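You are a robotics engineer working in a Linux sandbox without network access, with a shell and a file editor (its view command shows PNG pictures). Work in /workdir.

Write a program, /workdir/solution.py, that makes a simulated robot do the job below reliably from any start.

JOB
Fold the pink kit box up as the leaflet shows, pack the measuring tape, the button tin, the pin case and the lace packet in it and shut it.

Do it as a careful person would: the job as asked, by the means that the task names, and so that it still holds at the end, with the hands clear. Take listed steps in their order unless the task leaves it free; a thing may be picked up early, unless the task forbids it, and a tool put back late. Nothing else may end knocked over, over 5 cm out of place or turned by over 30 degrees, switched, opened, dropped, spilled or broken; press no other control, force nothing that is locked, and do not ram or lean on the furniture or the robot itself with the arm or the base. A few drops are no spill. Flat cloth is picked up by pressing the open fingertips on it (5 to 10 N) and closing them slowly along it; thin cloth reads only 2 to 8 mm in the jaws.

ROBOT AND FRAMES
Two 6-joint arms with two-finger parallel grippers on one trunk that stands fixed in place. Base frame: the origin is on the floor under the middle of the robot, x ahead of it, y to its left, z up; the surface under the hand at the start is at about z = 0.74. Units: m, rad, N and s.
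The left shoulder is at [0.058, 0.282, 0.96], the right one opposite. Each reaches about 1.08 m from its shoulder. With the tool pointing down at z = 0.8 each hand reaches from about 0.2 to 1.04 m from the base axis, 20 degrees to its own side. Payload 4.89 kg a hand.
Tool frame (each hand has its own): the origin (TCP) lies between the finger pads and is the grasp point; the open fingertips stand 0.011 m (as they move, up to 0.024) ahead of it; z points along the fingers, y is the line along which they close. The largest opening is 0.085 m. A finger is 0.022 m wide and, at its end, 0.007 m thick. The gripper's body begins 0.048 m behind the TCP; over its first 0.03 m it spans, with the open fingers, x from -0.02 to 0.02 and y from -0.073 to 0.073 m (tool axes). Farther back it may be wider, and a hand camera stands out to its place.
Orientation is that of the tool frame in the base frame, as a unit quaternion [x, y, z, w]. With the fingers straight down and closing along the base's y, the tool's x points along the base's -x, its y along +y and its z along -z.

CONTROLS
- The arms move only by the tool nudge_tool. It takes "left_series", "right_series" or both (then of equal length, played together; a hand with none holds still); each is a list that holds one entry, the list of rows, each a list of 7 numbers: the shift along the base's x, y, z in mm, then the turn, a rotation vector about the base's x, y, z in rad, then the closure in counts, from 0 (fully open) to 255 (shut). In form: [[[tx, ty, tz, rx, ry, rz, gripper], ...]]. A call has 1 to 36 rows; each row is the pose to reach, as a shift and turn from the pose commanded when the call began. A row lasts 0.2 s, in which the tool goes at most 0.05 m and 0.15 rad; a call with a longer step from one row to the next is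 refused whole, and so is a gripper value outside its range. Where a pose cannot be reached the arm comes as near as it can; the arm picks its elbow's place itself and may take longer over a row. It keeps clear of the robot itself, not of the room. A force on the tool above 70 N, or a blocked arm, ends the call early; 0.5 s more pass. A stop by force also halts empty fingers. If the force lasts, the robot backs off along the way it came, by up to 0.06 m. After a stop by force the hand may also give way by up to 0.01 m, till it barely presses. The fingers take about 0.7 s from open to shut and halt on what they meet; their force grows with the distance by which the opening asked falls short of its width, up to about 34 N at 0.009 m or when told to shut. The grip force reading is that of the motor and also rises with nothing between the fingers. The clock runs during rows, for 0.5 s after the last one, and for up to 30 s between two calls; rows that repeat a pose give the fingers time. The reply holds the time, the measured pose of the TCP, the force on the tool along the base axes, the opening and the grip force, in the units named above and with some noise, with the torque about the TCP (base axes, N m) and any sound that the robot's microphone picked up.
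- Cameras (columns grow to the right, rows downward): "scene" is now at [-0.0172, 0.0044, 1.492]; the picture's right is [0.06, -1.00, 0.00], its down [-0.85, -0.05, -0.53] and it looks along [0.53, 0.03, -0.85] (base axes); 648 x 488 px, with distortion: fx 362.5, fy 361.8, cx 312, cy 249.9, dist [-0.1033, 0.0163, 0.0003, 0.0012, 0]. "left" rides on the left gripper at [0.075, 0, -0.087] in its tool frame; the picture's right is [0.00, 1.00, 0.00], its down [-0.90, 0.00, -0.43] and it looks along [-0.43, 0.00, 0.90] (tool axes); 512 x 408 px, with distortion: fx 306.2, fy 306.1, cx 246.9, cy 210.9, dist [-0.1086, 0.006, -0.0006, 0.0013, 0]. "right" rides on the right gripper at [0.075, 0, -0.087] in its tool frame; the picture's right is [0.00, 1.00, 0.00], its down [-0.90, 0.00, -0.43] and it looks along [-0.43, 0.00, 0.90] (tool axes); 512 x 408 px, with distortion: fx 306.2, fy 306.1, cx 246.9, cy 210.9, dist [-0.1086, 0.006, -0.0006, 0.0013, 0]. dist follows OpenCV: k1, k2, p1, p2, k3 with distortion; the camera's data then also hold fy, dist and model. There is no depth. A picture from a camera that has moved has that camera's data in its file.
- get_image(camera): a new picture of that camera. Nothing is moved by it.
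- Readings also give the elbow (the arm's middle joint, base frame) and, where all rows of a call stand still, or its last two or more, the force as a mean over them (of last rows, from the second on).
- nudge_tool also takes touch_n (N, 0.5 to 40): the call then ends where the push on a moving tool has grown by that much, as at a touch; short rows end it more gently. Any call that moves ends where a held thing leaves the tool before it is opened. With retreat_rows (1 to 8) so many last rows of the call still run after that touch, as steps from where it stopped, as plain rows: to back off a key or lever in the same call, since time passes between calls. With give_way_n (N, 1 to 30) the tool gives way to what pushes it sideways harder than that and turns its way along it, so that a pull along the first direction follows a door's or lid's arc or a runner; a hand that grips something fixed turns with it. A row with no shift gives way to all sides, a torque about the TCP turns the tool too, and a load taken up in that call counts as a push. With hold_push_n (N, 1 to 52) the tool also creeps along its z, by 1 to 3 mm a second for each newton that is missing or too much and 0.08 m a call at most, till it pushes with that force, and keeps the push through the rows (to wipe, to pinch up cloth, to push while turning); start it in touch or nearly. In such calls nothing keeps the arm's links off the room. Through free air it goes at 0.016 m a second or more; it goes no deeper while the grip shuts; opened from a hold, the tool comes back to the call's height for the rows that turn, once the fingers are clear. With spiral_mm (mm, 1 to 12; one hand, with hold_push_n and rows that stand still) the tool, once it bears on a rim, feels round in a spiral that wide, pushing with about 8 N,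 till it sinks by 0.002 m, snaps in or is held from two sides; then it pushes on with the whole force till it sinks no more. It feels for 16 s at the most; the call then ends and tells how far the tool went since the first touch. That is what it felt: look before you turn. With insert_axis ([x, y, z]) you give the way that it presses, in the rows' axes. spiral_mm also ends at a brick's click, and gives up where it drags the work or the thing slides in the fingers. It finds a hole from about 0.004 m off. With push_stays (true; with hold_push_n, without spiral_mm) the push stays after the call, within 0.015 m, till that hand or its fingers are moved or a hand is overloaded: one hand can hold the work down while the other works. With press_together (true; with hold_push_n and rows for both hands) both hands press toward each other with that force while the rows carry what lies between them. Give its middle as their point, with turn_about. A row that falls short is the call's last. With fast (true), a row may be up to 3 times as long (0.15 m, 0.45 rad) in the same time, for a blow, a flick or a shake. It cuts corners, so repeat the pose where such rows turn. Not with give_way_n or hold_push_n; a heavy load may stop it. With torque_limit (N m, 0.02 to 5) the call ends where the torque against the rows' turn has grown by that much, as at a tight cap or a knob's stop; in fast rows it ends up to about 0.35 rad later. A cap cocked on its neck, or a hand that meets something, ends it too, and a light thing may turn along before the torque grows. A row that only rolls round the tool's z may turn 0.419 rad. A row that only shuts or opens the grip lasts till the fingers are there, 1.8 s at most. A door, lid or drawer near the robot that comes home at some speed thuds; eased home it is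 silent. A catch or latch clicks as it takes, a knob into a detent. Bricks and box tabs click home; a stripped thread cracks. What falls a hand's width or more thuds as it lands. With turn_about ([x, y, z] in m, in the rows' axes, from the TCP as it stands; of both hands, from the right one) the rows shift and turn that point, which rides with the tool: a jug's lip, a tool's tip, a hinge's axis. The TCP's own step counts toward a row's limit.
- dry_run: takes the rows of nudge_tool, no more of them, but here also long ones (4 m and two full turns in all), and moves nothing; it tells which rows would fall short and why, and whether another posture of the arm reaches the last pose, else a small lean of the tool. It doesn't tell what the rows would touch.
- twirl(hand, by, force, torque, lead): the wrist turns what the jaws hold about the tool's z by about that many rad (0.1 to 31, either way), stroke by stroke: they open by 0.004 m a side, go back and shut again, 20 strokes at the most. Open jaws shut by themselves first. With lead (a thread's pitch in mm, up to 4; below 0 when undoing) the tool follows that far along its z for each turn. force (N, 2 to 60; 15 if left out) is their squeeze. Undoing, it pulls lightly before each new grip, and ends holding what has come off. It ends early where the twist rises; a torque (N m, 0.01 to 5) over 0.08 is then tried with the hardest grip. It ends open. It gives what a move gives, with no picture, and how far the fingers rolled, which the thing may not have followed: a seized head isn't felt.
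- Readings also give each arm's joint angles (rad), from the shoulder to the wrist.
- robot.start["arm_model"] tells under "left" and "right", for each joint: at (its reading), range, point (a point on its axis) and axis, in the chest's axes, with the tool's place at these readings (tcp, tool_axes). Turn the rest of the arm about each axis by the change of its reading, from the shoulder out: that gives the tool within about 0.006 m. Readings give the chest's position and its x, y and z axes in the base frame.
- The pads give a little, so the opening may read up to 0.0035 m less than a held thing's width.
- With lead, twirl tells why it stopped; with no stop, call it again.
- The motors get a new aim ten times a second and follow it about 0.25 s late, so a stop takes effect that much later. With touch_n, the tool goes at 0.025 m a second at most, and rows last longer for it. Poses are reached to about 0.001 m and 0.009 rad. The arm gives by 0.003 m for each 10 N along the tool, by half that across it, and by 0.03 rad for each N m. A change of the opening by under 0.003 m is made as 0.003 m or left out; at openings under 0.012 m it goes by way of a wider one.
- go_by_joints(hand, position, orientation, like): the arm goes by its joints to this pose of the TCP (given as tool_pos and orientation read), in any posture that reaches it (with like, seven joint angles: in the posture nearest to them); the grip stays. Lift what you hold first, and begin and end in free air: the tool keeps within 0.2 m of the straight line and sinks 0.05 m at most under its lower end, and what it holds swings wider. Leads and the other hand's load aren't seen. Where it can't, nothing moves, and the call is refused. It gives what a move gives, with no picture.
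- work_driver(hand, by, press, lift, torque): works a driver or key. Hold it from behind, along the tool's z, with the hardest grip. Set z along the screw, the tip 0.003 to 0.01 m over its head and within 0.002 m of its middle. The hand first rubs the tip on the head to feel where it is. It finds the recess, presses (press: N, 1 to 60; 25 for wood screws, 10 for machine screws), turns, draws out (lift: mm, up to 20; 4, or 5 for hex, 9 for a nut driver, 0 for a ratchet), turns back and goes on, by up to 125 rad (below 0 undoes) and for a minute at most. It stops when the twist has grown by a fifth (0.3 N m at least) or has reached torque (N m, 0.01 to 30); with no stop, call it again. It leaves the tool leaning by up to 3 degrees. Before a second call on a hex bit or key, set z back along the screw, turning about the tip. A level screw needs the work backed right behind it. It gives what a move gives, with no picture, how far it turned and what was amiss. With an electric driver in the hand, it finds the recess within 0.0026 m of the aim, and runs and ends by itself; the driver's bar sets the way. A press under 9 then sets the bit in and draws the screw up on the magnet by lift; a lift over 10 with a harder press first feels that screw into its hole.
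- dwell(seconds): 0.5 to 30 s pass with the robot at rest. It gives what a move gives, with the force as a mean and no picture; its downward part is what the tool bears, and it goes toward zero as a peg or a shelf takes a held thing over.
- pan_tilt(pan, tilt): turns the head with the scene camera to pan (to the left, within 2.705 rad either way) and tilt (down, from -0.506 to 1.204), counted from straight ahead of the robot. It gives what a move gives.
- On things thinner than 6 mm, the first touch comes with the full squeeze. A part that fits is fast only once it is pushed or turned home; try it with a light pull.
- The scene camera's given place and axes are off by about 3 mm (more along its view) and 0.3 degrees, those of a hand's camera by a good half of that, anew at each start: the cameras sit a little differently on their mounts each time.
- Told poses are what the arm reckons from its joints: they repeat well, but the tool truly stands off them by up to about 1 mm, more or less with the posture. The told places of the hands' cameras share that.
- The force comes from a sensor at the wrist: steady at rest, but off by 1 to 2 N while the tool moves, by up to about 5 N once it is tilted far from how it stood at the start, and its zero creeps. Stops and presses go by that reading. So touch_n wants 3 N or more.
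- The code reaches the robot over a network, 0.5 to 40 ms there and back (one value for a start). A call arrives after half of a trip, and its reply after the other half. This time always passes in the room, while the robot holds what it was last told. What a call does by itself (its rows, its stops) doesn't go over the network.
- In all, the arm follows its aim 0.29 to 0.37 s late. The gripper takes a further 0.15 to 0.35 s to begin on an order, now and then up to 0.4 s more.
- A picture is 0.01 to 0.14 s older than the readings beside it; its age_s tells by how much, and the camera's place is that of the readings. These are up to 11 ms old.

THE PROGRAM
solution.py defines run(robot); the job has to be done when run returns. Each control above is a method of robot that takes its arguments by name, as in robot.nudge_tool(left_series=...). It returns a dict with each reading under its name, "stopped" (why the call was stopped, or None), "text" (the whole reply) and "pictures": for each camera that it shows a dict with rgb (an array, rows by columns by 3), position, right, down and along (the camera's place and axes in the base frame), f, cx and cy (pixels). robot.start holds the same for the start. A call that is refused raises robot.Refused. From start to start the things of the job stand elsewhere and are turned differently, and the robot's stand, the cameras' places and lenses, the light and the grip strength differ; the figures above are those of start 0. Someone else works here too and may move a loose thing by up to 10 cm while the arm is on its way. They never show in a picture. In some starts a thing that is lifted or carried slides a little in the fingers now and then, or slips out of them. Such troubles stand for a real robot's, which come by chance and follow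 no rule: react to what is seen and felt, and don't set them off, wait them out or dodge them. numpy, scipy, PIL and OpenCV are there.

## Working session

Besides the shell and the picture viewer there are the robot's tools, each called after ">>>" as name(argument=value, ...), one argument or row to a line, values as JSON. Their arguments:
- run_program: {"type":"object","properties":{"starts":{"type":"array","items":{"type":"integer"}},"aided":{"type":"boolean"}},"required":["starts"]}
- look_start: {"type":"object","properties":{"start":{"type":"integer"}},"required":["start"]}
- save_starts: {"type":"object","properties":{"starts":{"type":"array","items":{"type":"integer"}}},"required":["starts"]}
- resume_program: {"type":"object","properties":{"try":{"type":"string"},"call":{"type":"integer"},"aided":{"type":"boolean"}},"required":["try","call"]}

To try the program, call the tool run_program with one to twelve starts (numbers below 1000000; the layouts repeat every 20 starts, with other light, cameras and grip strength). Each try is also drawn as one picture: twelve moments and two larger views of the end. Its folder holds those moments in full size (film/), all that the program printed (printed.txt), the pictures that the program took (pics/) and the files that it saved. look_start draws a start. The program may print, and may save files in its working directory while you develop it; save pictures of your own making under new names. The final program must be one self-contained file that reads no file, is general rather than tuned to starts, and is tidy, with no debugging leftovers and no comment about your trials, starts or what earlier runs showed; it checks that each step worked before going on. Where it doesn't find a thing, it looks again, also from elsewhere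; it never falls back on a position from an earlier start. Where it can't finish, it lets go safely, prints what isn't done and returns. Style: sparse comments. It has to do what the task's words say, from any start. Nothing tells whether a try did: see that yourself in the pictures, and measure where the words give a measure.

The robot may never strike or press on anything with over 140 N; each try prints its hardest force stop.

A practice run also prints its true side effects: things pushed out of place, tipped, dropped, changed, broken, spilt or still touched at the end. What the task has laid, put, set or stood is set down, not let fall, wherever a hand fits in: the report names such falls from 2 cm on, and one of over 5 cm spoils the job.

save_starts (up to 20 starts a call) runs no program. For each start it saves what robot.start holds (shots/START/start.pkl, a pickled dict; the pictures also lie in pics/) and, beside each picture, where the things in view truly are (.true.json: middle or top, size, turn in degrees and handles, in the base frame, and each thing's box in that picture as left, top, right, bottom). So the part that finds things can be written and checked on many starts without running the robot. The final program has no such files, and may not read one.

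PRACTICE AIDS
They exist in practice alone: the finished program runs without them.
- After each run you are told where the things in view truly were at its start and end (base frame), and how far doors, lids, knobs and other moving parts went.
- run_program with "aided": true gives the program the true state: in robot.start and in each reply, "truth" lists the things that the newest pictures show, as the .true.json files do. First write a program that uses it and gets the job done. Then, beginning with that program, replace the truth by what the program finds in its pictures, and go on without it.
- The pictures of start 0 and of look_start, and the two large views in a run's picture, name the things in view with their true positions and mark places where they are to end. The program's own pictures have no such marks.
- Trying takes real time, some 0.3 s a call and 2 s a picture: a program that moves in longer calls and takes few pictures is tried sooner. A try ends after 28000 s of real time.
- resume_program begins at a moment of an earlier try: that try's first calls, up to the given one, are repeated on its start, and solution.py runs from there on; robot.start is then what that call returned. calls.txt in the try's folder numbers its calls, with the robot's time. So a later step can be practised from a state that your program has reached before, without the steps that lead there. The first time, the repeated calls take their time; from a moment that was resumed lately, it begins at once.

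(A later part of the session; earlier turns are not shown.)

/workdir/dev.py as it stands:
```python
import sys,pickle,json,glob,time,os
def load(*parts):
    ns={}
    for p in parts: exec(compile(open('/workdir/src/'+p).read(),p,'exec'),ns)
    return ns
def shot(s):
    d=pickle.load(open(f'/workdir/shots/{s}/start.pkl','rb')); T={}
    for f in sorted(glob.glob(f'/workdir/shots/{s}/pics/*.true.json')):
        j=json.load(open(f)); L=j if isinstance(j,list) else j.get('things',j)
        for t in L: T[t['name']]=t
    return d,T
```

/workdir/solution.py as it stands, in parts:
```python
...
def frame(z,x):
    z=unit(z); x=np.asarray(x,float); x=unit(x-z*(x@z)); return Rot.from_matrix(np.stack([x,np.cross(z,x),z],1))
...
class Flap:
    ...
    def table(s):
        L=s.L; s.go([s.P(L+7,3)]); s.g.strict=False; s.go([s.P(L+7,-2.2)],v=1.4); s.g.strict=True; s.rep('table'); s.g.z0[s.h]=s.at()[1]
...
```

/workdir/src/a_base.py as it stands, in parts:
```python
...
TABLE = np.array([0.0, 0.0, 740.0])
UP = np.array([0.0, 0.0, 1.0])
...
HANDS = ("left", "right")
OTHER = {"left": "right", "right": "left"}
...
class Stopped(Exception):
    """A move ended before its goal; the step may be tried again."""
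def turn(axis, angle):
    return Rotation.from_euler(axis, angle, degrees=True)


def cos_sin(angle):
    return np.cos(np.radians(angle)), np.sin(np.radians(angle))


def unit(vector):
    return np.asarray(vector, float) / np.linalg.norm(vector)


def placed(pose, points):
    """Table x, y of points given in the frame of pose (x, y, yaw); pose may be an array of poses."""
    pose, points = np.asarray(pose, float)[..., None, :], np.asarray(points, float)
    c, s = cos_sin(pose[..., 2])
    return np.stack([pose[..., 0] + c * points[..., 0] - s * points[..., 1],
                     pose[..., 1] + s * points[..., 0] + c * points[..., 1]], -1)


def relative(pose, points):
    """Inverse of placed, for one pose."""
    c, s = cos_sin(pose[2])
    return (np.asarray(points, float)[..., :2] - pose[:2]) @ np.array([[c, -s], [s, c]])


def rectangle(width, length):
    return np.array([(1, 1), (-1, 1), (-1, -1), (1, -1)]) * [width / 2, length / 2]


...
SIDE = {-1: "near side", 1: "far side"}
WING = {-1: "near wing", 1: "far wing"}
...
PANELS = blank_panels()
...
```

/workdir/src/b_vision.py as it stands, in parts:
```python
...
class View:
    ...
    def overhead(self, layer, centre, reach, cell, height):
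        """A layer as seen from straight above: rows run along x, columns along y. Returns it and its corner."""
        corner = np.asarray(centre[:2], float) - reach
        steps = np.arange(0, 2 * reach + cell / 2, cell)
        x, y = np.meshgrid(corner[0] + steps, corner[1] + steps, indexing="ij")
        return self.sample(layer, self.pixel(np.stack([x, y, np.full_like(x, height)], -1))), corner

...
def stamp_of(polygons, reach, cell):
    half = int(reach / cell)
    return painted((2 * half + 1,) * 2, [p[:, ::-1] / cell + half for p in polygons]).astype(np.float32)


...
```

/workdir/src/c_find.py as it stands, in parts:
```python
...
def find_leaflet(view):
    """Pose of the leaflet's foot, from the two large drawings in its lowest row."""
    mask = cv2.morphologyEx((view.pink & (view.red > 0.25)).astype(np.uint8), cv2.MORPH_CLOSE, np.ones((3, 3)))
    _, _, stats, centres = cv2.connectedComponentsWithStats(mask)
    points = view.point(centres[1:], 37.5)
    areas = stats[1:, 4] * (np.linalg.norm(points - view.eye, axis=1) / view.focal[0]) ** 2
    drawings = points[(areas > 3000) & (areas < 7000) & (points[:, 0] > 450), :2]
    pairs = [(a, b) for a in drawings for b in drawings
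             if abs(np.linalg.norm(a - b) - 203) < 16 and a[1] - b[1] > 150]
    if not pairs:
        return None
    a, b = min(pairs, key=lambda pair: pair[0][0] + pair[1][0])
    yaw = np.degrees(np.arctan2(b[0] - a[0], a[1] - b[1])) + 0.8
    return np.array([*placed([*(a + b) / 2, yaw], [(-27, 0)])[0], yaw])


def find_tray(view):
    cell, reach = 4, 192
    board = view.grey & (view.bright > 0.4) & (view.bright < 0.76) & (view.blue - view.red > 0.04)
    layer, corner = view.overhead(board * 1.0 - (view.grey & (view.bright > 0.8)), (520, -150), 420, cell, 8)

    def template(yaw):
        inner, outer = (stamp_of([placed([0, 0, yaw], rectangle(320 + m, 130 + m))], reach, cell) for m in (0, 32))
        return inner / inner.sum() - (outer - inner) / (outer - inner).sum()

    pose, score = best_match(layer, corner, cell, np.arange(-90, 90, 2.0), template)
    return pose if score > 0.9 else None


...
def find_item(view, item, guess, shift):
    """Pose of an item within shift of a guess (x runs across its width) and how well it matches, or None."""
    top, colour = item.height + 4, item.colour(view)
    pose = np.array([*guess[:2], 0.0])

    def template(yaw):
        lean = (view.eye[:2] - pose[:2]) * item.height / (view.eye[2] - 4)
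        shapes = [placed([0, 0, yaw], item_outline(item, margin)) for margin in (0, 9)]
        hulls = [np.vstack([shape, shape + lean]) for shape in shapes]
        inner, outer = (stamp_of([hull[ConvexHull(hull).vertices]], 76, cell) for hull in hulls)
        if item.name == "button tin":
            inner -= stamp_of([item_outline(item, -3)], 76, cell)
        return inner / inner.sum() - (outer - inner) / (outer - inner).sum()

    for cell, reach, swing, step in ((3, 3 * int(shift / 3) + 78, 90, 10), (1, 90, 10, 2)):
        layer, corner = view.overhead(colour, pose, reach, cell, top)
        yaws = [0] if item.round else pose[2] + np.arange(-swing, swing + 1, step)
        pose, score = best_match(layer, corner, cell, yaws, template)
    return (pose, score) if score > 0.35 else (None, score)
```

View /tmp/a.png

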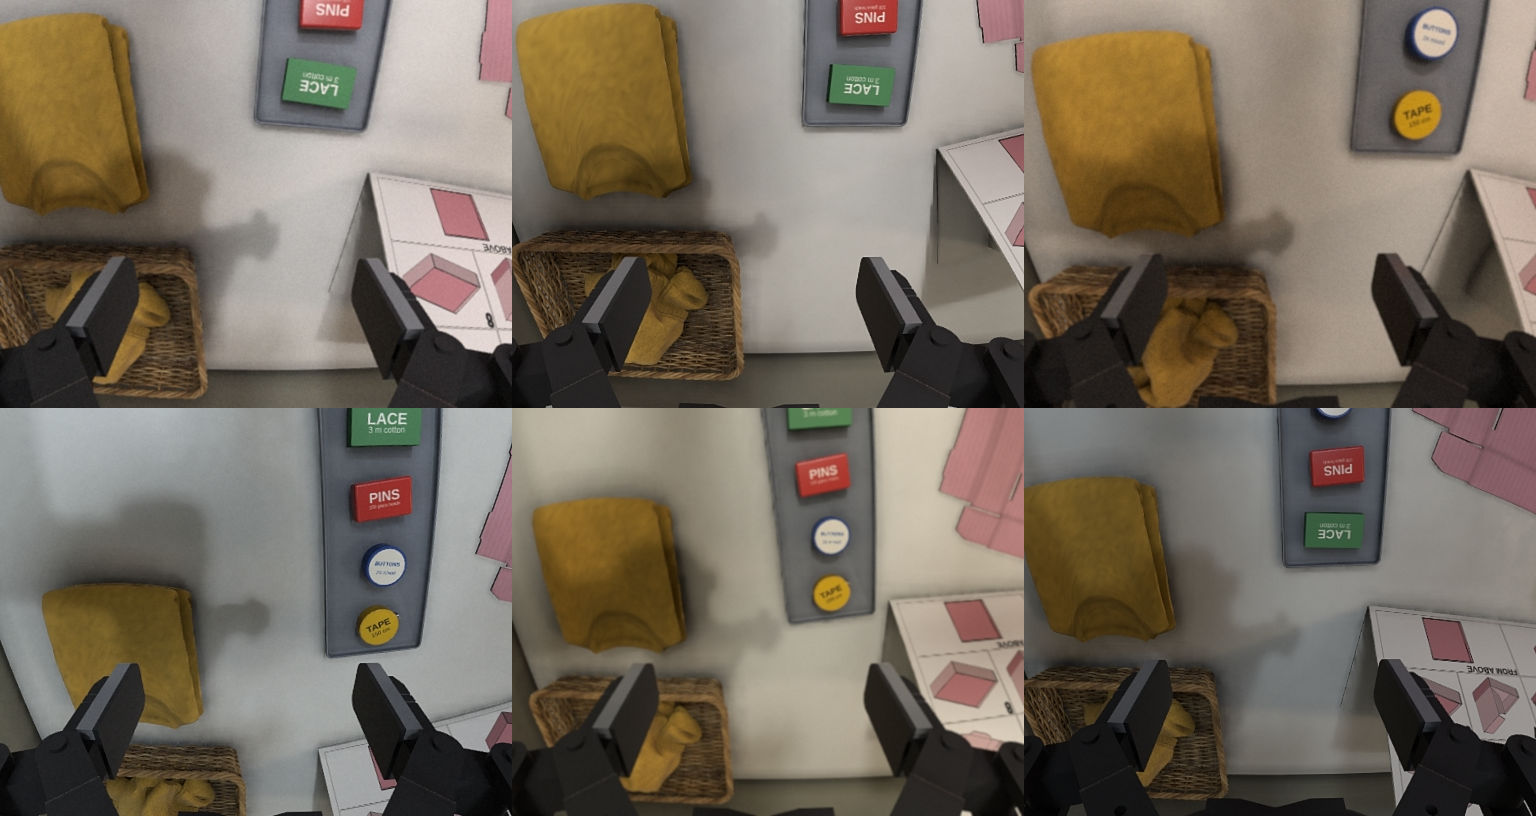

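```bash
cd /workdir && python - <<'E'
s=open('/workdir/src/c_find.py').read()
a=s.index("    board = view.grey"); b=s.index("    def template(yaw):\n        inner, outer = (stamp_of([placed([0, 0, yaw], rectangle(320")
s=s[:a]+'''    slate = view.grey * np.clip((view.blue - view.red - 0.02) / 0.06, 0, 1)
    shade = view.grey * np.clip(-np.log(view.bright), 0, 0.7) / 0.4
    layer, corner = view.overhead(slate + shade, (520, -150), 420, cell, 8)

'''+s[b:]
s=s.replace("    return pose if score > 0.9 else None","    print('%.2f'%score,end=' ');return pose if score > 0.5 else None")
s=s.replace("[(-27, 0)]","[(-32, 0)]")
open('/workdir/src/c_find.py','w').write(s)
E
python t3.py
```

```text
1.29 0 leaf [-1.  4. -1.] tray [0. 3. 0.] edge [236.   0.   0.] [-1.  2.  1.] 0.91 [-1.  2. -4.] 0.74 [-1.  3.] 0.52 [0. 2.] 0.86 0.5
1.17 1 leaf [ 3.  2. -0.] tray [1. 0. 1.] edge [244.   0.   0.] [ 5. -2.  0.] 0.90 [ 3. -3. -1.] 0.78 [ 1. -1.] 0.42 [ 3. -3.] 0.86 0.5
1.25 2 leaf [-1.  2. -1.] tray [-2.  3.  0.] edge [196.   0.  -0.] [ 1.  1. -1.] 0.92 [-0.  0.  0.] 0.73 [-2.  2.] 0.43 [-0.  1.] 0.77 0.5
1.23 3 leaf [ 4.  0. -0.] tray [-0.  0.  1.] edge [284.   0.   0.] [ 3. -2.  0.] 0.93 [ 3. -1.  1.] 0.77 [2. 0.] 0.53 [3. 0.] 0.79 0.5
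0.77 4 leaf [-0.  3. -1.] tray True edge [196.   0.  -1.] [ 0.  2. -1.] 0.90 [-1.  2. -4.] 0.76 [-2.  3.] 0.35 [-1.  3.] 0.77 0.5
1.17 5 leaf [ 1.  4. -0.] tray True edge [200.   0.   0.] [ 3. -0. -1.] 0.91 [ 2. -0.  4.] 0.76 [1. 1.] 0.51 [ 4. -0.] 0.79 0.5
1.04 6 leaf True tray [-2.  2.  0.] edge [280.   0.   0.] [ 2. -0.  1.] 0.89 [1. 2. 4.] 0.76 [-0.  2.] 0.48 [2. 1.] 0.81 0.5
1.20 7 leaf [ 2.  5. -0.] tray [-1.  1.  0.] edge [236.   0.   0.] [ 2.  0. -1.] 0.90 [2. 1. 0.] 0.75 [-0.  1.] 0.47 [3. 1.] 0.78 0.5
1.07 8 leaf [ 4.  4. -0.] tray True edge [192.   0.   2.] [ 4. -2.  1.] 0.92 [ 2. -2.  2.] 0.77 [-0. -2.] 0.46 [ 2. -2.] 0.86 0.5
1.16 9 leaf [ 3.  5. -1.] tray True edge [292.   0.   0.] [ 4. -2.  1.] 0.91 [ 2. -2.  2.] 0.74 [ 1. -1.] 0.49 [ 2. -2.] 0.84 0.5
1.23 10 leaf [ 0.  2. -1.] tray True edge [240.   0.   0.] [-0.  3.  0.] 0.92 [-2.  3.  5.] 0.74 [-3.  2.] 0.50 [-2.  2.] 0.77 0.5
0.99 11 leaf [ 5.  6. -1.] tray True edge [292.   0.   0.] [ 2. -2.  2.] 0.88 [ 3. -2. -3.] 0.74 [ 0. -2.] 0.35 [ 2. -3.] 0.82 0.5
1.10 12 leaf [ 6.  4. -0.] tray [-1. -1.  1.] edge [204.   0.  -0.] [ 1. -3.  0.] 0.92 [ 2. -2.  1.] 0.74 [ 1. -1.] 0.47 [ 4. -2.] 0.82 0.5
1.25 13 leaf [ 0.  4. -0.] tray [1. 1. 0.] edge [192.   0.   0.] [ 4. -0.  1.] 0.92 [ 3. -0.  4.] 0.78 [3. 2.] 0.50 [5. 2.] 0.82 0.5
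1.06 14 leaf [ 7.  6. -0.] tray [ 2. -0. -1.] edge [328.   0.   1.] [ 5. -2.  0.] 0.92 [ 5. -1. -3.] 0.75 [ 3. -0.] 0.52 [ 7. -0.] 0.75 0.5
1.20 15 leaf True tray [-0. -0.  0.] edge [340.   0.   0.] [4. 1. 1.] 0.91 [ 3.  1. -2.] 0.75 [ 1. -0.] 0.44 [ 3. -1.] 0.81 0.5
1.23 16 leaf [ 4. -1. -1.] tray [-3. -1. -1.] edge [324.   0.   1.] [-1. -1. -2.] 0.91 [-0. -2.  1.] 0.77 [-2. -2.] 0.50 [-0. -2.] 0.80 0.5
1.03 17 leaf [ 9.  3. -0.] tray [ 4. -5. -1.] edge [240.   0.   0.] [ 8. -3.  2.] 0.90 [ 7. -4. -3.] 0.74 [ 2. -3.] 0.47 [ 4. -4.] 0.85 0.5
1.08 18 leaf [ 2.  1. -1.] tray True edge [288.   0.   0.] [ 2. -1.  1.] 0.91 [ 1. -0.  2.] 0.72 [-2.  1.] 0.36 [ 1. -0.] 0.76 0.5
1.14 19 leaf [ 3.  7. -1.] tray [ 2.  2. -1.] edge [196.   0.   0.] [5. 1. 0.] 0.92 [ 3.  0. -7.] 0.73 [3. 1.] 0.48 [4. 0.] 0.86 0.5
```

View /tmp/a.png

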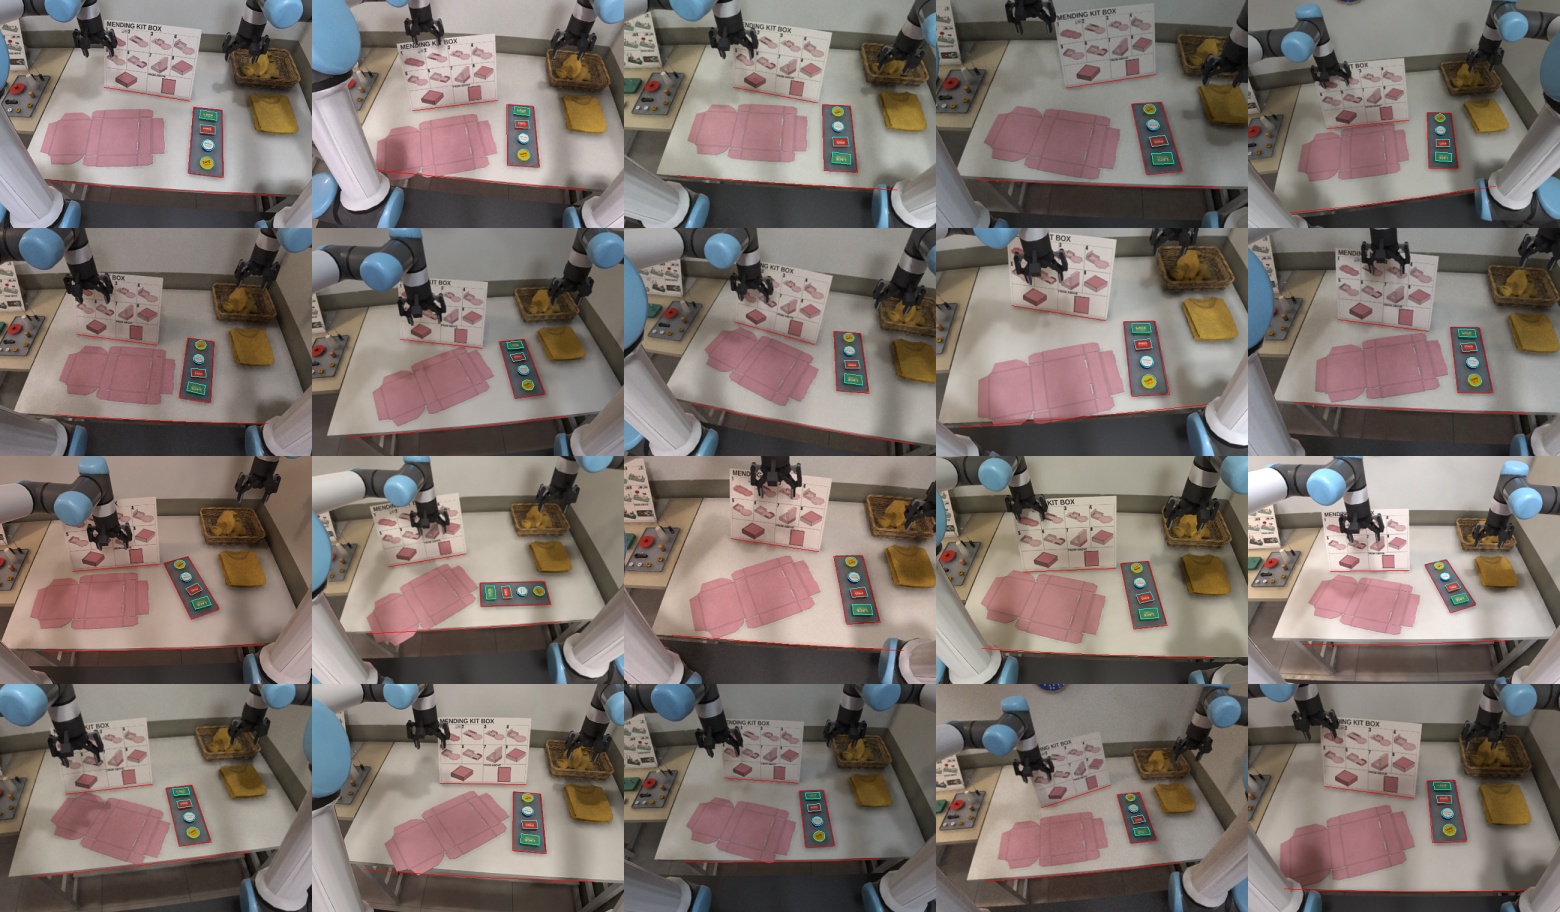

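```bash
cd /workdir && sed -i "s/print('%.2f'%score,end=' ');return pose/return pose/; s/\[(-32, 0)\]/[(-35, 0)]/; s/if score > 0.35 else/if score > (0.22 if item.name == \"button tin\" else 0.45) else/" src/c_find.py && python t3.py >/dev/null; cat runs/*/printed.txt | grep -h '  !' | sed 's/^  ! [0-9]* //; s/[0-9.-]\+/#/g' | sort | uniq -c | sort -rn | head -30; cat runs/*/printed.txt | grep -h SYNC | head -20; tail -5 runs/045_start0/calls.txt | cut -c1-300; cat runs/045_start0/printed.txt | tail -32
```

```text
     52 ['stops so far: #, the hardest at # N']
     11 ['stopped in row # (left hand): the force on the tool passed its limit at # N (the readings are from after the stop); the commanded pose is now the measured one']
      8 stopped in row # (right hand): the force on the tool changed by as much as was asked; the commanded pose now lies on the row's line, as far along as the tool got ["stopped in row # (right hand): the force on the tool changed by as much as was asked; the commanded pose now lies on the row's line, as far along as the tool got"]
      5 ['left hand out of reach, approached as far as the arm can: row # (row #: the arm would meet the robot']
      4 ['stopped in row # (right hand): the held thing left the tool; the commanded pose is now the measured one']
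      3 ['stopped in row # (left hand): the held thing left the tool; the commanded pose is now the measured one']
      2 ['stops so far: #, the hardest at # N', 'stopped in row # (left hand): the force on the tool passed its limit at # N (the readings are from after the stop); the commanded pose is now the measured one']
      2 ['stopped in row # (right hand): the held thing left the tool; the commanded pose is now the measured ']
      2 ['stopped in row # (right hand): the force on the tool passed its limit at # N (the readings are from']
      2 ['heard: click, click']
      1 ['stopped in row # (right hand): the held thing left the tool; the commanded pose is now the measured']
      1 ['stopped in row # (left hand): the held thing left the tool; the commanded pose is now the measured o']
      1 ['right hand out of reach, approached as far as the arm can: row # (row #: the arm would meet the ot']
      1 ["left hand out of reach, approached as far as the arm can: row # (row #: the arm would meet the robot's body; short by # m and # rad)"]
      1 ["left hand out of reach, approached as far as the arm can: row # (row #: the arm would meet the robot's body; short by # m and # rad)", 'stopped in row # (left hand): the force on the tool passed its limit at # N (the readings are from after the stop); the commanded pose is now the measured one']
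  SYNC 1 right 18.8 0.018
  SYNC 8 left 12.4 0.019
  SYNC 13 left 7.5 0.002
  SYNC 14 left 74.3 0.002
  SYNC 16 left 79.5 0.002
  SYNC 24 left 22.8 0.004
  SYNC 9 left 12.0 0.019
  SYNC 5 left 12.0 0.018
  SYNC 34 right 20.7 0.015
  SYNC 1 right 21.2 0.018
  SYNC 11 right 12.8 0.014
  SYNC 27 right 11.0 0.009
  SYNC 1 right 21.2 0.018
  SYNC 1 right 21.2 0.018
  SYNC 13 right 13.4 0.018
  SYNC 29 right 11.1 0.009
  SYNC 1 right 21.2 0.018
  SYNC 13 right 13.4 0.018
  SYNC 29 right 14.2 0.023
  SYNC 1 left 6.1 0.005
130 279.2 s nudge_tool
131 280.3 s nudge_tool
132 281.7 s nudge_tool
133 286.0 s nudge_tool
134 286.0 s get_image
  SYNC 1 left 6.1 0.005
lid flap over 223.9 [-17.3  22.9] [-0.1  4.2  0.7] 131.7
lid flap rest 227.0 [40.5 69.6] [-0.7 -0.3  0. ] 65.8
  SYNC 3 right 21.5 0.019
grip 7 [0.0, -0.1, 62.1, 93.7, None] [-0.3 -0.7  1.4] [-1.9  0.1 30.1]  box[0. 0. 1.] y0.0 t0
up 8 [81.2, 7.5, 58.2, 93.7, None] [-0.8  1.9 -9. ] [-2.3  2.3 30.2]  box[0. 1. 1.] y0.0 t0
down 9 [81.2, 1.4, 61.1, 93.6, None] [ 0.5 -1.4 -0.7] [-1.4  1.5 29.6]  box[0. 1. 1.] y0.0 t0
free 11 [29.1, -0.0, 61.5, 93.6, None] [-0.7  0.4 -0.6] [-0.8  1.8 29.5]  box[0. 1. 1.] y0.0 t0
  SYNC 12 right 12.8 0.008
calls 12
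up 16 [85.5, 8.6, 61.5, 93.6, None] [ 0.2 -0.2  2.1] [-2.8 -1.1 19.2]  box[0. 1. 2.] y0.0 t0
58 17 [90.5, 57.8, 61.5, 93.6, None] [-0.1 -1.3  4. ] [-2.  -1.1 18.1]  box[0. 1. 1.] y0.0 t0
  SYNC 18 right 8.3 0.006
off 18 [90.5, 57.5, 61.5, 93.6, None] [ 0.2 -0.5  3.3] [ 0.7  0.5 -0.2]  box[0. 0. 1.] y0.0 t0
flap 62 35 19 [90.5, 61.0, 61.5, 93.6, None] [ 0.2 -1.4  4.2] [ 0.3  1.3 -0.8] x[ 0. -1.  1.] y0.0 t0
flap 64 60 20 [90.5, 63.1, 62.5, 93.6, None] [ 0.1 -1.1  3.9] [1.  1.3 0. ] x[ 0. -1.  1.] y0.0 t0
flap 66 80 21 [89.3, 67.8, 75.5, 93.6, None] [ 0.1 -0.6  2.4] [1.1 0.2 0.9]  box[1. 0. 1.] y0.0 t0
flap 66 100 22 [89.2, 67.5, 95.7, 93.6, None] [-0.4  0.7  3. ] [ 0.9 -1.1  0.6]  box[0. 0. 1.] y0.0 t0
flap 69 115 23 [88.1, 70.9, 108.7, 93.6, None] [-0.4  1.4  4.9] [ 1.2 -1.4  0.1]  box[0. 1. 1.] y0.0 t0
flap 73 116 24 [87.4, 74.8, 108.3, 93.6, None] [-0.7  1.8  6.2] [ 0.5 -0.9  0.4]  box[0. 0. 1.] y0.0 t0
  ! 25 ['stopped in row 1 (left hand): the held thing left the tool; the commanded pose is now the measured o']
flap 76 113 26 [85.9, 78.8, 100.5, 93.6, None] [-1.1 -0.3  6.6] [ 0.5 -1.1  0.4]  box[0. 0. 1.] y0.0 t0
flap 79 105 27 [86.2, 81.5, 91.6, 93.4, None] [-0.5 -0.4  7.2] [ 0.4 -0.6  0.4]  box[1. 1. 1.] y0.0 t0
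in 28 [86.7, 85.2, 91.2, 93.3, None] [-0.4 -1.   5.1] [0.9 1.7 0.5]  box[0. 1. 1.] y0.0 t0
92 29 [87.5, 93.8, 85.9, 93.3, None] [ 0.  -2.   3.9] [ 1.3  1.2 -0.3]  box[1. 2. 1.] y0.0 t0
press 30 [87.5, 94.0, 85.7, 93.3, None] [ 0.1 -1.6  3.4] [0.3 1.3 0.5]  box[1. 2. 1.] y0.0 t0
off 32 [87.5, 94.0, 85.7, 93.3, None] [-0.3 -1.   1. ] [0.6 1.2 0. ]  box[0. 2. 1.] y0.0 t0
off 33 [87.5, 94.0, 85.7, 93.3, None] [-0.3 -1.4  1.3] [ 0.7  0.8 -0.5]  box[0. 2. 1.] y0.0 t0
```

```bash
cd /workdir && grep -h -E "table|push|lift|over|rest|ear|nudge" runs/0{27,28,29,30,31,32,33,34,35,36,37}*/printed.txt | head -90 | cut -c1-200
```

```text
front wall table 107.8 [107.2  -0. ] [-0.1  0.2  4.1] -0.0
front wall push 111.6 [101.5   1.7] [  0.4 -14.    4. ] -0.0
front wall lift 115.3 [73.2 59.6] [ 0.9 -5.6  2.7] 26.0
left side table 10.7 [54.7 -0.4] [-1.7  0.3  6.4] 0.0
left side push 14.5 [48.9  0.2] [-12.6   0.8   2.4] 0.0
left side lift 18.1 [31.6 28.4] [-10.    2.9   3.6] 47.2
left side over 26.8 [-33.9  19.2] [-4.2 -2.3  9.2] 151.6
left side rest 28.5 [12.1 44.2] [-0.3  0.3 -0.3] 88.1
right side push 34.9 [50.1  2.5] [13.8  3.1  0.1] 1.2
right side lift 38.5 [33.6 33.9] [15.3 -0.7  8.7] 44.9
right side over 41.0 [-24.5  29.6] [2.1 0.  1.9] 132.1
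right side rest 42.6 [ 9.5 39.4] [-0.5 -0.3  0.1] 79.8
ear 1 1 rbe=153 fw=0 rs=66 wt=-0 bw=0 iw=-0 ls=88 rfe=-0 lfe=-23 rlw=-0 box[ 0.5 -0.   1. ] y5.0 t0 
ear -1 1 lbe=157 fw=0 ls=84 wt=-0 bw=0 iw=-0 lfe=-23 rfe=-0 rs=54 rbe=83 box[ 1.5 -0.1  1. ] y5.0 t0 
ear -1 -1 lfe=157 ls=85 bw=0 lbe=86 fw=-0 rbe=83 rs=54 wt=0 iw=-0 rfe=-0 box[0. 0. 1.] y5.0 t0 
ear 1 -1 rs=41 rfe=-2 bw=0 lbe=86 fw=-0 ls=85 rbe=83 wt=0 lfe=86 iw=-0 box[0. 0. 1.] y5.0 t0 
front wall table 95.7 [106.2   0. ] [-0.9  0.4  4.1] -0.0
front wall push 100.6 [101.7   1.5] [  0.1 -12.4   3.2] -0.0
front wall lift 104.2 [72.5 59.9] [-0.7 -4.7  2.1] 26.2
left side table 10.7 [54.7 -0.4] [-1.7  0.3  6.4] 0.0
left side push 14.5 [48.9  0.2] [-12.6   0.8   2.4] 0.0
left side lift 18.1 [31.6 28.4] [-10.    2.9   3.6] 47.2
left side over 26.0 [-34.   19.2] [-6.   0.2 12. ] 152.0
left side rest 28.2 [25.  79.7] [-0.1 -0.4 -0.2] 87.6
right side push 34.5 [49.7  1.9] [13.1  2.3 -0.2] 1.6
right side lift 38.1 [31.3 30.7] [9.1 0.5 3.8] 50.6
right side over 46.0 [-31.2  20.7] [ 5.4  0.3 12.7] 149.4
right side rest 48.2 [25.  80.3] [-0.6 -0.3 -0.2] 86.1
ear 1 1 fw=1 rbe=85 wt=-0 iw=-0 ls=88 rs=83 bw=0 lfe=-24 rfe=-17 rlw=0 box[ 0.5 -0.   1. ] y6.0 t0
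ear -1 1 fw=1 lbe=85 wt=-0 iw=-0 ls=84 rs=82 bw=0 rfe=-17 lfe=-23 llw=0 box[ 1.5 -0.1  1. ] y5.0 t0
ear -1 -1 ls=88 lbe=85 lfe=-12 bw=0 rbe=85 rs=82 fw=0 wt=-0 iw=-0 rfe=-17 box[36.1 10.9  1. ] y15.0 t0
31 nudge r p[-101.   -49.1   56.2] F[0.2 0.2 0.3] o0.0
ear 1 -1 ls=88 lbe=85 bw=0 wt=-0 fw=0 iw=-0 rbe=85 rfe=-17 lfe=-12 rs=82 box[35.1 11.   1. ] y15.0 t0
35 nudge r p[100.6 -49.3  56. ] F[ 0.3  0.3 -0.1] o0.0
front wall table 99.3 [106.4   0.1] [-1.5 -1.5  7.7] 0.1
front wall push 104.8 [99.4  1.2] [ 1.  -9.5  0.8] -0.0
front wall lift 108.5 [73.2 58.6] [0.1 0.1 0. ] 0.6
front wall push 114.4 [101.    0.1] [  1.  -14.9   1.6] 0.3
front wall lift 118.0 [72.3 58.1] [-2.1 -4.1  0.5] 14.5
ear -1 -1 lfe=84 bw=0 rbe=85 lbe=85 rs=82 ls=85 fw=-0 wt=0 iw=-0 rfe=-17 box[0. 0. 1.] y5.0 t0
7 nudge r p[-102.5  -49.9   56.6] F[-3.4 -0.4  0.5] o0.0
ear 1 -1 rfe=85 bw=0 lbe=85 rbe=85 ls=88 rs=83 fw=-0 wt=0 iw=-0 lfe=84 box[0. 0. 1.] y5.0 t0
11 nudge r p[102.9 -49.   56.7] F[ 4.4  0.8 -0. ] o0.0
front wall table 103.7 [107.2  -0. ] [-1.1 -2.6  5.6] -0.0
front wall push 107.6 [101.3   1.4] [  0.2 -15.    3.2] -0.0
front wall lift 111.3 [72.5 59.5] [-0.8 -5.   1.6] 25.1
left lid wing table 156.6 [45.4 77.3] [-0.5 -0.4  0.5] 0.4
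left lid wing push 161.4 [35.8 77.5] [-1.1 -0.2  0.1] 0.5
left lid wing push 162.7 [31.7 77.7] [-1.  -0.4  0.4] 0.5
left lid wing push 164.0 [28.1 77.1] [-0.7 -0.7 -0.3] 0.5
left lid wing push 165.2 [23.7 77.3] [-0.8 -0.5  0.2] 0.5
left lid wing lift 168.9 [27.9 99.5] [-0.8 -0.4 -0.1] 0.5
left lid wing push 174.1 [36.9 77.7] [-0.8 -0.2  0.1] 0.5
left lid wing push 175.3 [32.5 77.7] [-0.8 -1.  -0.1] 0.5
left lid wing push 176.6 [28.7 77.6] [-0.6 -0.7  0.2] 0.5
left lid wing push 177.8 [24.5 77.6] [-0.8 -0.3  0.1] 0.5
left lid wing lift 181.5 [27.  99.9] [-0.6 -0.7 -0.5] 0.5
push 1 [89.6, 70.0, 106.4] [-31.4   7. ] [ 0.9 14.7 -0.1] [-2.0, -6.9, 41.0]
push 1 [88.6, 80.6, 86.2] [  0.3 -66.4  11. ] [ 0.7 18.2  2.2] [-2.2, -8.6, 41.1]
push 2 [88.9, 75.7, 94.1] [ -0.2 -69.   11.1] [ 0.3 19.5  2.8] [-1.7, -9.2, 40.9]
push 3 [89.1, 72.9, 99.3] [  0.  -70.4  10.9] [-0.1 19.5  3. ] [-1.7, -9.5, 41.0]
push 4 [89.6, 69.9, 106.9] [  0.  -73.8  11. ] [-0.7 16.9  3.2] [-1.7, -9.6, 40.6]
push 5 [89.8, 73.0, 107.2] [  0.2 -76.   10.7] [-0.1 12.   0.5] [-2.9, -8.2, 42.8]
push 6 [89.8, 74.8, 105.5] [  0.3 -76.2  10.3] [-0.1 20.6  0.1] [-1.9, -10.2, 41.0]
push 1 [89.8, 73.9, 106.3] [  0.6 -77.1  10.8] [-0.1 19.8  4. ] [-1.2, -10.3, 40.8]
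  ! 3 ['heard: click, click']
```

```bash
cd /workdir/src && cat > d_arms.py <<'E'
# ---------------------------------------------------------------- moving

Aim = namedtuple("Aim", "point rotation opening")
WIDEST = 85.3
DOWN = Rotation.from_quat([0, 1, 0, 0])
ACROSS = {"left": turn("z", -90) * DOWN, "right": turn("z", 90) * DOWN}
LEANING = {"left": turn("x", -35) * ACROSS["left"], "right": turn("x", 35) * ACROSS["right"]}


def finger_reach(opening):
    """How far the fingertips stand ahead of the tool point."""
    return np.sqrt(57 ** 2 - (opening / 2 - 5.5) ** 2) - 32.4


def tips(point, rotation, opening=0, offset=(0, 0, 0)):
    """Aim that brings a spot of the fingertips (offset from their middle, tool axes) to a point."""
    return Aim(np.asarray(point, float) - rotation.apply(finger_reach(opening) * UP + offset), rotation, opening)


def camera_over(y, yaw=0, x=0, height=350):
    rotation = turn("z", yaw) * turn("y", 13) * DOWN
    return Aim(np.array([x, y, height]) - rotation.apply([75, 0, -87]), rotation, WIDEST)


class Arms:
    """Takes the hands through aims given in a frame (x, y, yaw) on the table."""

    def __init__(self, robot):
        self.robot, self.reading, self.aim = robot, robot.start, {}
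        self.frame = np.zeros(3)
        for hand in HANDS:
            self.aim[hand] = Aim(*self.measured(hand), self.opening(hand))

    def measured(self, hand):
        return np.array(self.reading[hand + "_tool_pos"]) * 1000 - TABLE, Rotation.from_quat(
            self.reading[hand + "_orientation"])

    def opening(self, hand):
        return self.reading[hand + "_opening"] * 1000

    def force(self, hand):
        return turn("z", -self.frame[2]).apply(self.reading[hand + "_contact_force"])

    def settle(self, hand):
        self.aim[hand] = Aim(*self.measured(hand), self.aim[hand].opening)

    def here(self, hand):
        point, rotation = self.measured(hand)
        return Aim(np.array([*relative(self.frame, point), point[2]]), turn("z", -self.frame[2]) * rotation,
                   self.aim[hand].opening)

    def tip(self, hand, offset=(0, 0, 0)):
        point, rotation, opening = self.here(hand)
        return point + rotation.apply(finger_reach(opening) * UP + offset)

    def rows(self, hand, aims, step, swing):
        last, rows = self.aim[hand], []
        for point, rotation, opening in aims:
            point = np.array([*placed(self.frame, [point])[0], point[2]])
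            spin = (turn("z", self.frame[2]) * rotation * last.rotation.inv()).as_rotvec()
            count = max(1, int(np.ceil(max(np.linalg.norm(point - last.point) / step, np.linalg.norm(spin) / swing))))
            rows += [Aim(last.point + (point - last.point) * share, Rotation.from_rotvec(spin * share) * last.rotation,
                         opening) for share in np.arange(1, count + 1) / count]
            last = rows[-1]
        return rows

    def series(self, plans):
        return {hand + "_series": [[[*map(float, row.point - self.aim[hand].point),
                                     *map(float, (row.rotation * self.aim[hand].rotation.inv()).as_rotvec()),
                                     int(np.clip(round(255 * (1 - row.opening / WIDEST)), 0, 255))] for row in rows]]
                for hand, rows in plans.items()}

    def planned(self, paths, step, swing, wait=0):
        plans = {hand: self.rows(hand, aims, step, swing) for hand, aims in paths.items()}
        count = max(map(len, plans.values())) + wait
        return {hand: rows + rows[-1:] * (count - len(rows)) for hand, rows in plans.items()}

    def can_reach(self, paths):
        return "every row is in reach" in self.robot.dry_run(**self.series(self.planned(paths, 1e4, 10)))["text"]

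    def move(self, paths, step=45, swing=0.14, wait=0, laden=False, **options):
        """Moves one hand or both, step mm to a row, then waits some rows. Returns the replies' text."""
        plans, text = self.planned(paths, step, swing, wait), ""
        for _ in range(30):
            batch = {hand: rows[:36] for hand, rows in plans.items()}
            self.reading = self.robot.nudge_tool(**self.series(batch), **options)
            text += self.reading["text"]
            stop, short = self.reading["stopped"] or "", "out of reach" in self.reading["text"]
            for hand, rows in batch.items():
                self.aim[hand] = rows[-1]
                point, rotation = self.measured(hand)
                miss = np.linalg.norm(point - rows[-1].point)
                astray = miss > 2.5 or (rotation * rows[-1].rotation.inv()).magnitude() > 0.03
                unloaded = np.linalg.norm(self.force(hand)) < 2 + miss / 2
                if stop or short or "hold_push_n" in options or (astray and unloaded):
                    self.settle(hand)
            done = 36
            if "held thing" in stop and not laden:
                done = int(re.search(r"row (\d+)", stop)[1]) - 1
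            elif "as much as was asked" in stop:
                return text
            elif stop or short:
                raise Stopped(stop or "out of reach")
            plans = {hand: rows[done:] for hand, rows in plans.items()}
            if not any(plans.values()):
                return text
        raise Stopped("the move keeps being stopped")

    def press(self, hand, force):
        """Presses straight down and leaves the push on."""
        self.move({hand: [self.here(hand)] * 6}, hold_push_n=force, push_stays=True, insert_axis=[0, 0, -1])
        if self.force(hand)[2] < force / 2:
            raise Stopped("nothing to press on")

    def risen(self, hand, height):
        """Aim straight above a hand, with its fingertips at this height at least."""
        aim = self.here(hand)
        return aim._replace(point=aim.point + max(0, height - self.tip(hand)[2]) * UP)


class Flap:
    """A flap with the two fingertips that work it, in the plane square to its crease."""

    def __init__(self, hand, name, edge, length, rotation):
        self.hand, self.name, self.length, self.rotation, self.opening = hand, name, length, rotation, 40
        self.out = np.array([*PANELS[name].outward, 0.0])
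        self.hinge = np.array([*edge, 0.0]) - length * self.out
        self.offset = np.array([-11 * np.sign(rotation.apply([1, 0, 0]) @ self.out), 0, 0])

    def aim(self, out, up, further=0, higher=0):
        """One fingertip's inner edge at (out, up) from the crease, the other's further out and higher."""
        along = np.cross(UP, self.out)
        skew = np.cross(along, unit((self.opening + 5.3) * along + further * self.out + higher * UP))
        point = self.hinge + (out + further / 2) * self.out + (up + higher / 2) * UP
        return tips(point, Rotation.from_rotvec(skew) * self.rotation, self.opening, self.offset)

    def where(self, arms):
        point = arms.tip(self.hand, self.offset) - self.hinge
        return point @ self.out, point[2]

    def arc(self, first, last):
        """Aims that push the flap's outer face from one angle to another."""
        aims = []
        for angle in [*range(first, last, 10), last]:
            c, s = cos_sin(angle)
            if angle <= 90:
                aims.append(self.aim(self.length * c + 1.5 * s, max(1.5, self.length * s - 1.5 * c - 10.5)))
            else:
                aims.append(self.aim((self.length - 11) * c + 1.5 * s, 1.5 + (self.length - 11) * s - 1.5 * c))
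        return aims


def side_flap(hand, x):
    return Flap(hand, SIDE[x], (139.5 * x, 28 if hand == "left" else -28), 48, DOWN)


def ear_sweep(x, y, first, last):
    """Aims for the shut fingers that swing an ear about its upright crease."""
    aims = []
    for angle in np.linspace(first, last, int(abs(last - first) / 15) + 2):
        c, s = cos_sin(angle)
        beside = 1.4 + 11 * abs(c) + 7 * abs(s)
        aims.append(tips((x * (95.5 - 40 * s + beside * c), y * (78 + 40 * c + beside * s), 10), DOWN))
    return aims


def flap_grip(angle, opening=0, back=0):
    """Aim for the left hand on the lid's flap, with back wall and lid raised together by an angle."""
    c, s = cos_sin(angle)
    lean, radius = turn("x", angle - 28), 201.5 + min(1.5, angle / 2)
    return Aim(np.array([0, 81.5 + radius * c, 1.5 + radius * s]) + lean.apply((41 + back) * UP), lean * DOWN, opening)


def lid_finger(y, z):
    """Aim for the left hand's front fingertip; the other finger comes to stand behind the back wall."""
    return tips((0, y, z), turn("x", -35) * DOWN, 66, (0, -35.5, 0))


def on_lid(angle, along=None):
    c, s = cos_sin(angle)
    along = (53.6 + 1.5 * c) / s if along is None else along
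    return lid_finger(81.5 - along * s + 1.5 * c, 49.5 + along * c + 1.5 * s)


def flap_finger(y, z):
    return tips((0, y, z), turn("x", 30) * ACROSS["right"], 0, (-11, 0, 0))


def on_flap(lid, flap, along):
    (c, s), (fc, fs) = cos_sin(lid), cos_sin(lid + flap)
    return flap_finger(81.5 - 153 * s - along * fs + 1.5 * fc, 49.5 + 153 * c + along * fc + 1.5 * fs)


E
cd /workdir && cat > e.py <<'E'
import pickle
def run(robot):
    A=Arms(robot)
    A.frame=np.array([480.,110,0]); A.move({'left':[camera_over(150)],'right':[camera_over(-200)]})
    def held(worker,y,look,aims):
        h=OTHER[worker]
        return {h:[tips((0,y,90),LEANING[h],60),tips((0,y,3),LEANING[h],60)], worker:[camera_over(look)]*2+aims}
    def fl(f): return [f.aim(f.length+7,70),f.aim(f.length+7,0),f.aim(0,30),f.aim(-30,15)]
    ops={}
    for h in HANDS:
        s=1 if h=='left' else -1
        for x in (-1,1):
            ops[f'side{h[0]}{x}']=held(h,-45*s,30*s,fl(side_flap(h,x)))
    ops['bears']=held('left',-45,30,[a for x in (1,-1) for a in ear_sweep(x,1,-22,152)[::3]])
    ops['fears']=held('right',15,-50,[a for x in (1,-1) for a in ear_sweep(x,-1,-22,152)[::3]])
    f=Flap('right','front wall',(0,-182),100.5,ACROSS['right'])
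    ops['front']=held('right',15,-50,[f.aim(108,70),f.aim(108,0),f.aim(0,85),f.aim(-64,58),f.aim(-47,17),tips((0,-53,8),turn('x',-10)*ACROSS['right'],0,(11,0,0))])
    for x in (-1,1): ops[f'wing{x}']=held('left',160,220,fl(Flap('left',WING[x],(127.5*x,230),40,DOWN)))
    ops['flap']=held('left',205,250,fl(Flap('left','flap',(0,323),40,ACROSS['left'])))
    ops['raise']=held('left',-20,100,[flap_grip(0,30,45)]+[flap_grip(a) for a in (0,30,60,86)])
    ops['shut']={'left':[camera_over(120),lid_finger(305,150),lid_finger(295,65),lid_finger(200,150),on_lid(0,120),on_lid(30,90),on_lid(58),on_lid(66),on_lid(79),on_lid(92)],
       'right':[flap_finger(-72,90)]+[flap_finger(-72,50)]*6+[on_flap(66,100,28),on_flap(79,105,17),flap_finger(-90,90)]}
    for h in HANDS:
        for x in (-1,1):
            s=1 if h=='left' else -1
            ops[f'carry{h[0]}{x}']={OTHER[h]:[camera_over(-220*s)],h:[tips((93*x,0,100),ACROSS[h],36),tips((93*x,0,18),ACROSS[h],36)]}
    rng=np.random.default_rng(0); res={}
    for name,paths in ops.items():
        out=[]
        for k in range(130):
            A.frame=np.array([rng.uniform(320,580),rng.uniform(20,240),rng.uniform(-35,38)])
            t=robot.dry_run(**A.series(A.planned(paths,1e4,10)))['text']
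            out.append((A.frame,t))
        res[name]=out; print(name,sum('every row' in t for _,t in out))
    pickle.dump(res,open('reach.pkl','wb'))
E
cat src/a_base.py src/b_vision.py src/c_find.py src/d_arms.py e.py > solution.py
```

```text
(no output)
```

>>> run_program(
  starts=[3],
  aided=true,
)

```text
start 3: the program ran to its end; ended at 43 s after 2081 calls; force stops 0; side effects: none; picture: runs/046_start3/film.png
truly, at the start (base frame, m): pink kit box middle [0.458, 0.141, 0.741], turned -8.0 degrees; measuring tape middle [0.609, -0.17, 0.752], turned 117.0 degrees; pink kit box inside top [0.459, 0.142, 0.743], turned -8.0 degrees; button tin middle [0.53, -0.177, 0.754], turned 89.0 degrees; pin case middle [0.457, -0.191, 0.753], turned 101.0 degrees; lace packet middle [0.384, -0.198, 0.752], turned 94.0 degrees; notions tray middle [0.495, -0.184, 0.745], turned 97.0 degrees; folded yellow t-shirt middle [0.662, -0.494, 0.771], turned -89.0 degrees; pink kit box right back ear middle [0.588, 0.228, 0.741], turned to 0.0 degrees (shut 90.0, open 0.0); folded yellow t-shirt middle [0.672, -0.49, 0.75], turned -91.0 degrees; pink kit box right lid wing middle [0.593, 0.332, 0.741], turned to 0.0 degrees (shut 90.0, open 0.0); pink kit box right side middle [0.573, 0.124, 0.741], turned to 0.0 degrees (shut 90.0, open 0.0); pink kit box back wall middle [0.474, 0.245, 0.741], turned to -0.0 degrees (shut 90.0, open 0.0); pink kit box lid middle [0.488, 0.345, 0.741], turned to 0.0 degrees (shut 90.0, open 0.0); box leaflet middle [0.878, 0.009, 0.873], turned -75.0 degrees; pink kit box right front ear middle [0.557, 0.018, 0.741], turned to -0.0 degrees (shut 90.0, open 0.0)
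truly, at the end (base frame, m): pink kit box middle [0.458, 0.141, 0.741], turned -8.0 degrees; measuring tape middle [0.609, -0.17, 0.752], turned 117.0 degrees; pink kit box inside top [0.459, 0.142, 0.743], turned -8.0 degrees; button tin middle [0.53, -0.177, 0.754], turned 89.0 degrees; pin case middle [0.457, -0.191, 0.753], turned 101.0 degrees; lace packet middle [0.384, -0.198, 0.752], turned 94.0 degrees; pink kit box back wall middle [0.474, 0.245, 0.741], turned to -0.0 degrees (shut 90.0, open 0.0); pink kit box right back ear middle [0.588, 0.228, 0.741], turned to 0.0 degrees (shut 90.0, open 0.0); pink kit box right lid wing middle [0.593, 0.332, 0.741], turned to 0.0 degrees (shut 90.0, open 0.0); pink kit box lid middle [0.488, 0.345, 0.741], turned to 0.0 degrees (shut 90.0, open 0.0); notions tray middle [0.495, -0.184, 0.745], turned 97.0 degrees; pink kit box right front ear middle [0.557, 0.018, 0.741], turned to -0.0 degrees (shut 90.0, open 0.0); pink kit box inner wall middle [0.435, -0.018, 0.741], turned to 0.0 degrees (shut 90.0, open 0.0); pink kit box wall top middle [0.439, 0.009, 0.741], turned to -0.0 degrees (shut 90.0, open 0.0); pink kit box right side middle [0.573, 0.124, 0.741], turned to 0.0 degrees (shut 90.0, open 0.0); pink kit box front wall middle [0.443, 0.036, 0.741], turned to -0.0 degrees (shut 90.0, open 0.0)
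truly, parts that move: pink kit box right back ear turns from 90 (shut) to 0 (open) degrees: 0 at the start, 0 to 0 on the way, 0 at the end; pink kit box right lid wing turns from 90 (shut) to 0 (open) degrees: 0 at the start, 0 to 0 on the way, 0 at the end; pink kit box right side turns from 90 (shut) to 0 (open) degrees: 0 at the start, 0 to 0 on the way, 0 at the end; pink kit box back wall turns from 90 (shut) to 0 (open) degrees: -0 at the start, -0 to -0 on the way, -0 at the end; pink kit box lid turns from 90 (shut) to 0 (open) degrees: 0 at the start, 0 to 0 on the way, 0 at the end; pink kit box right front ear turns from 90 (shut) to 0 (open) degrees: -0 at the start, -0 to -0 on the way, -0 at the end; pink kit box inner wall turns from 90 (shut) to 0 (open) degrees: 0 at the start, 0 to 0 on the way, 0 at the end; pink kit box wall top turns from 90 (shut) to 0 (open) degrees: -0 at the start, -0 to -0 on the way, -0 at the end
sidel-1 103
sidel1 130
sider-1 101
sider1 117
bears 95
fears 112
front 123
wing-1 58
wing1 121
flap 101
raise 97
shut 93
carryl-1 130
carryl1 130
carryr-1 130
carryr1 130
```

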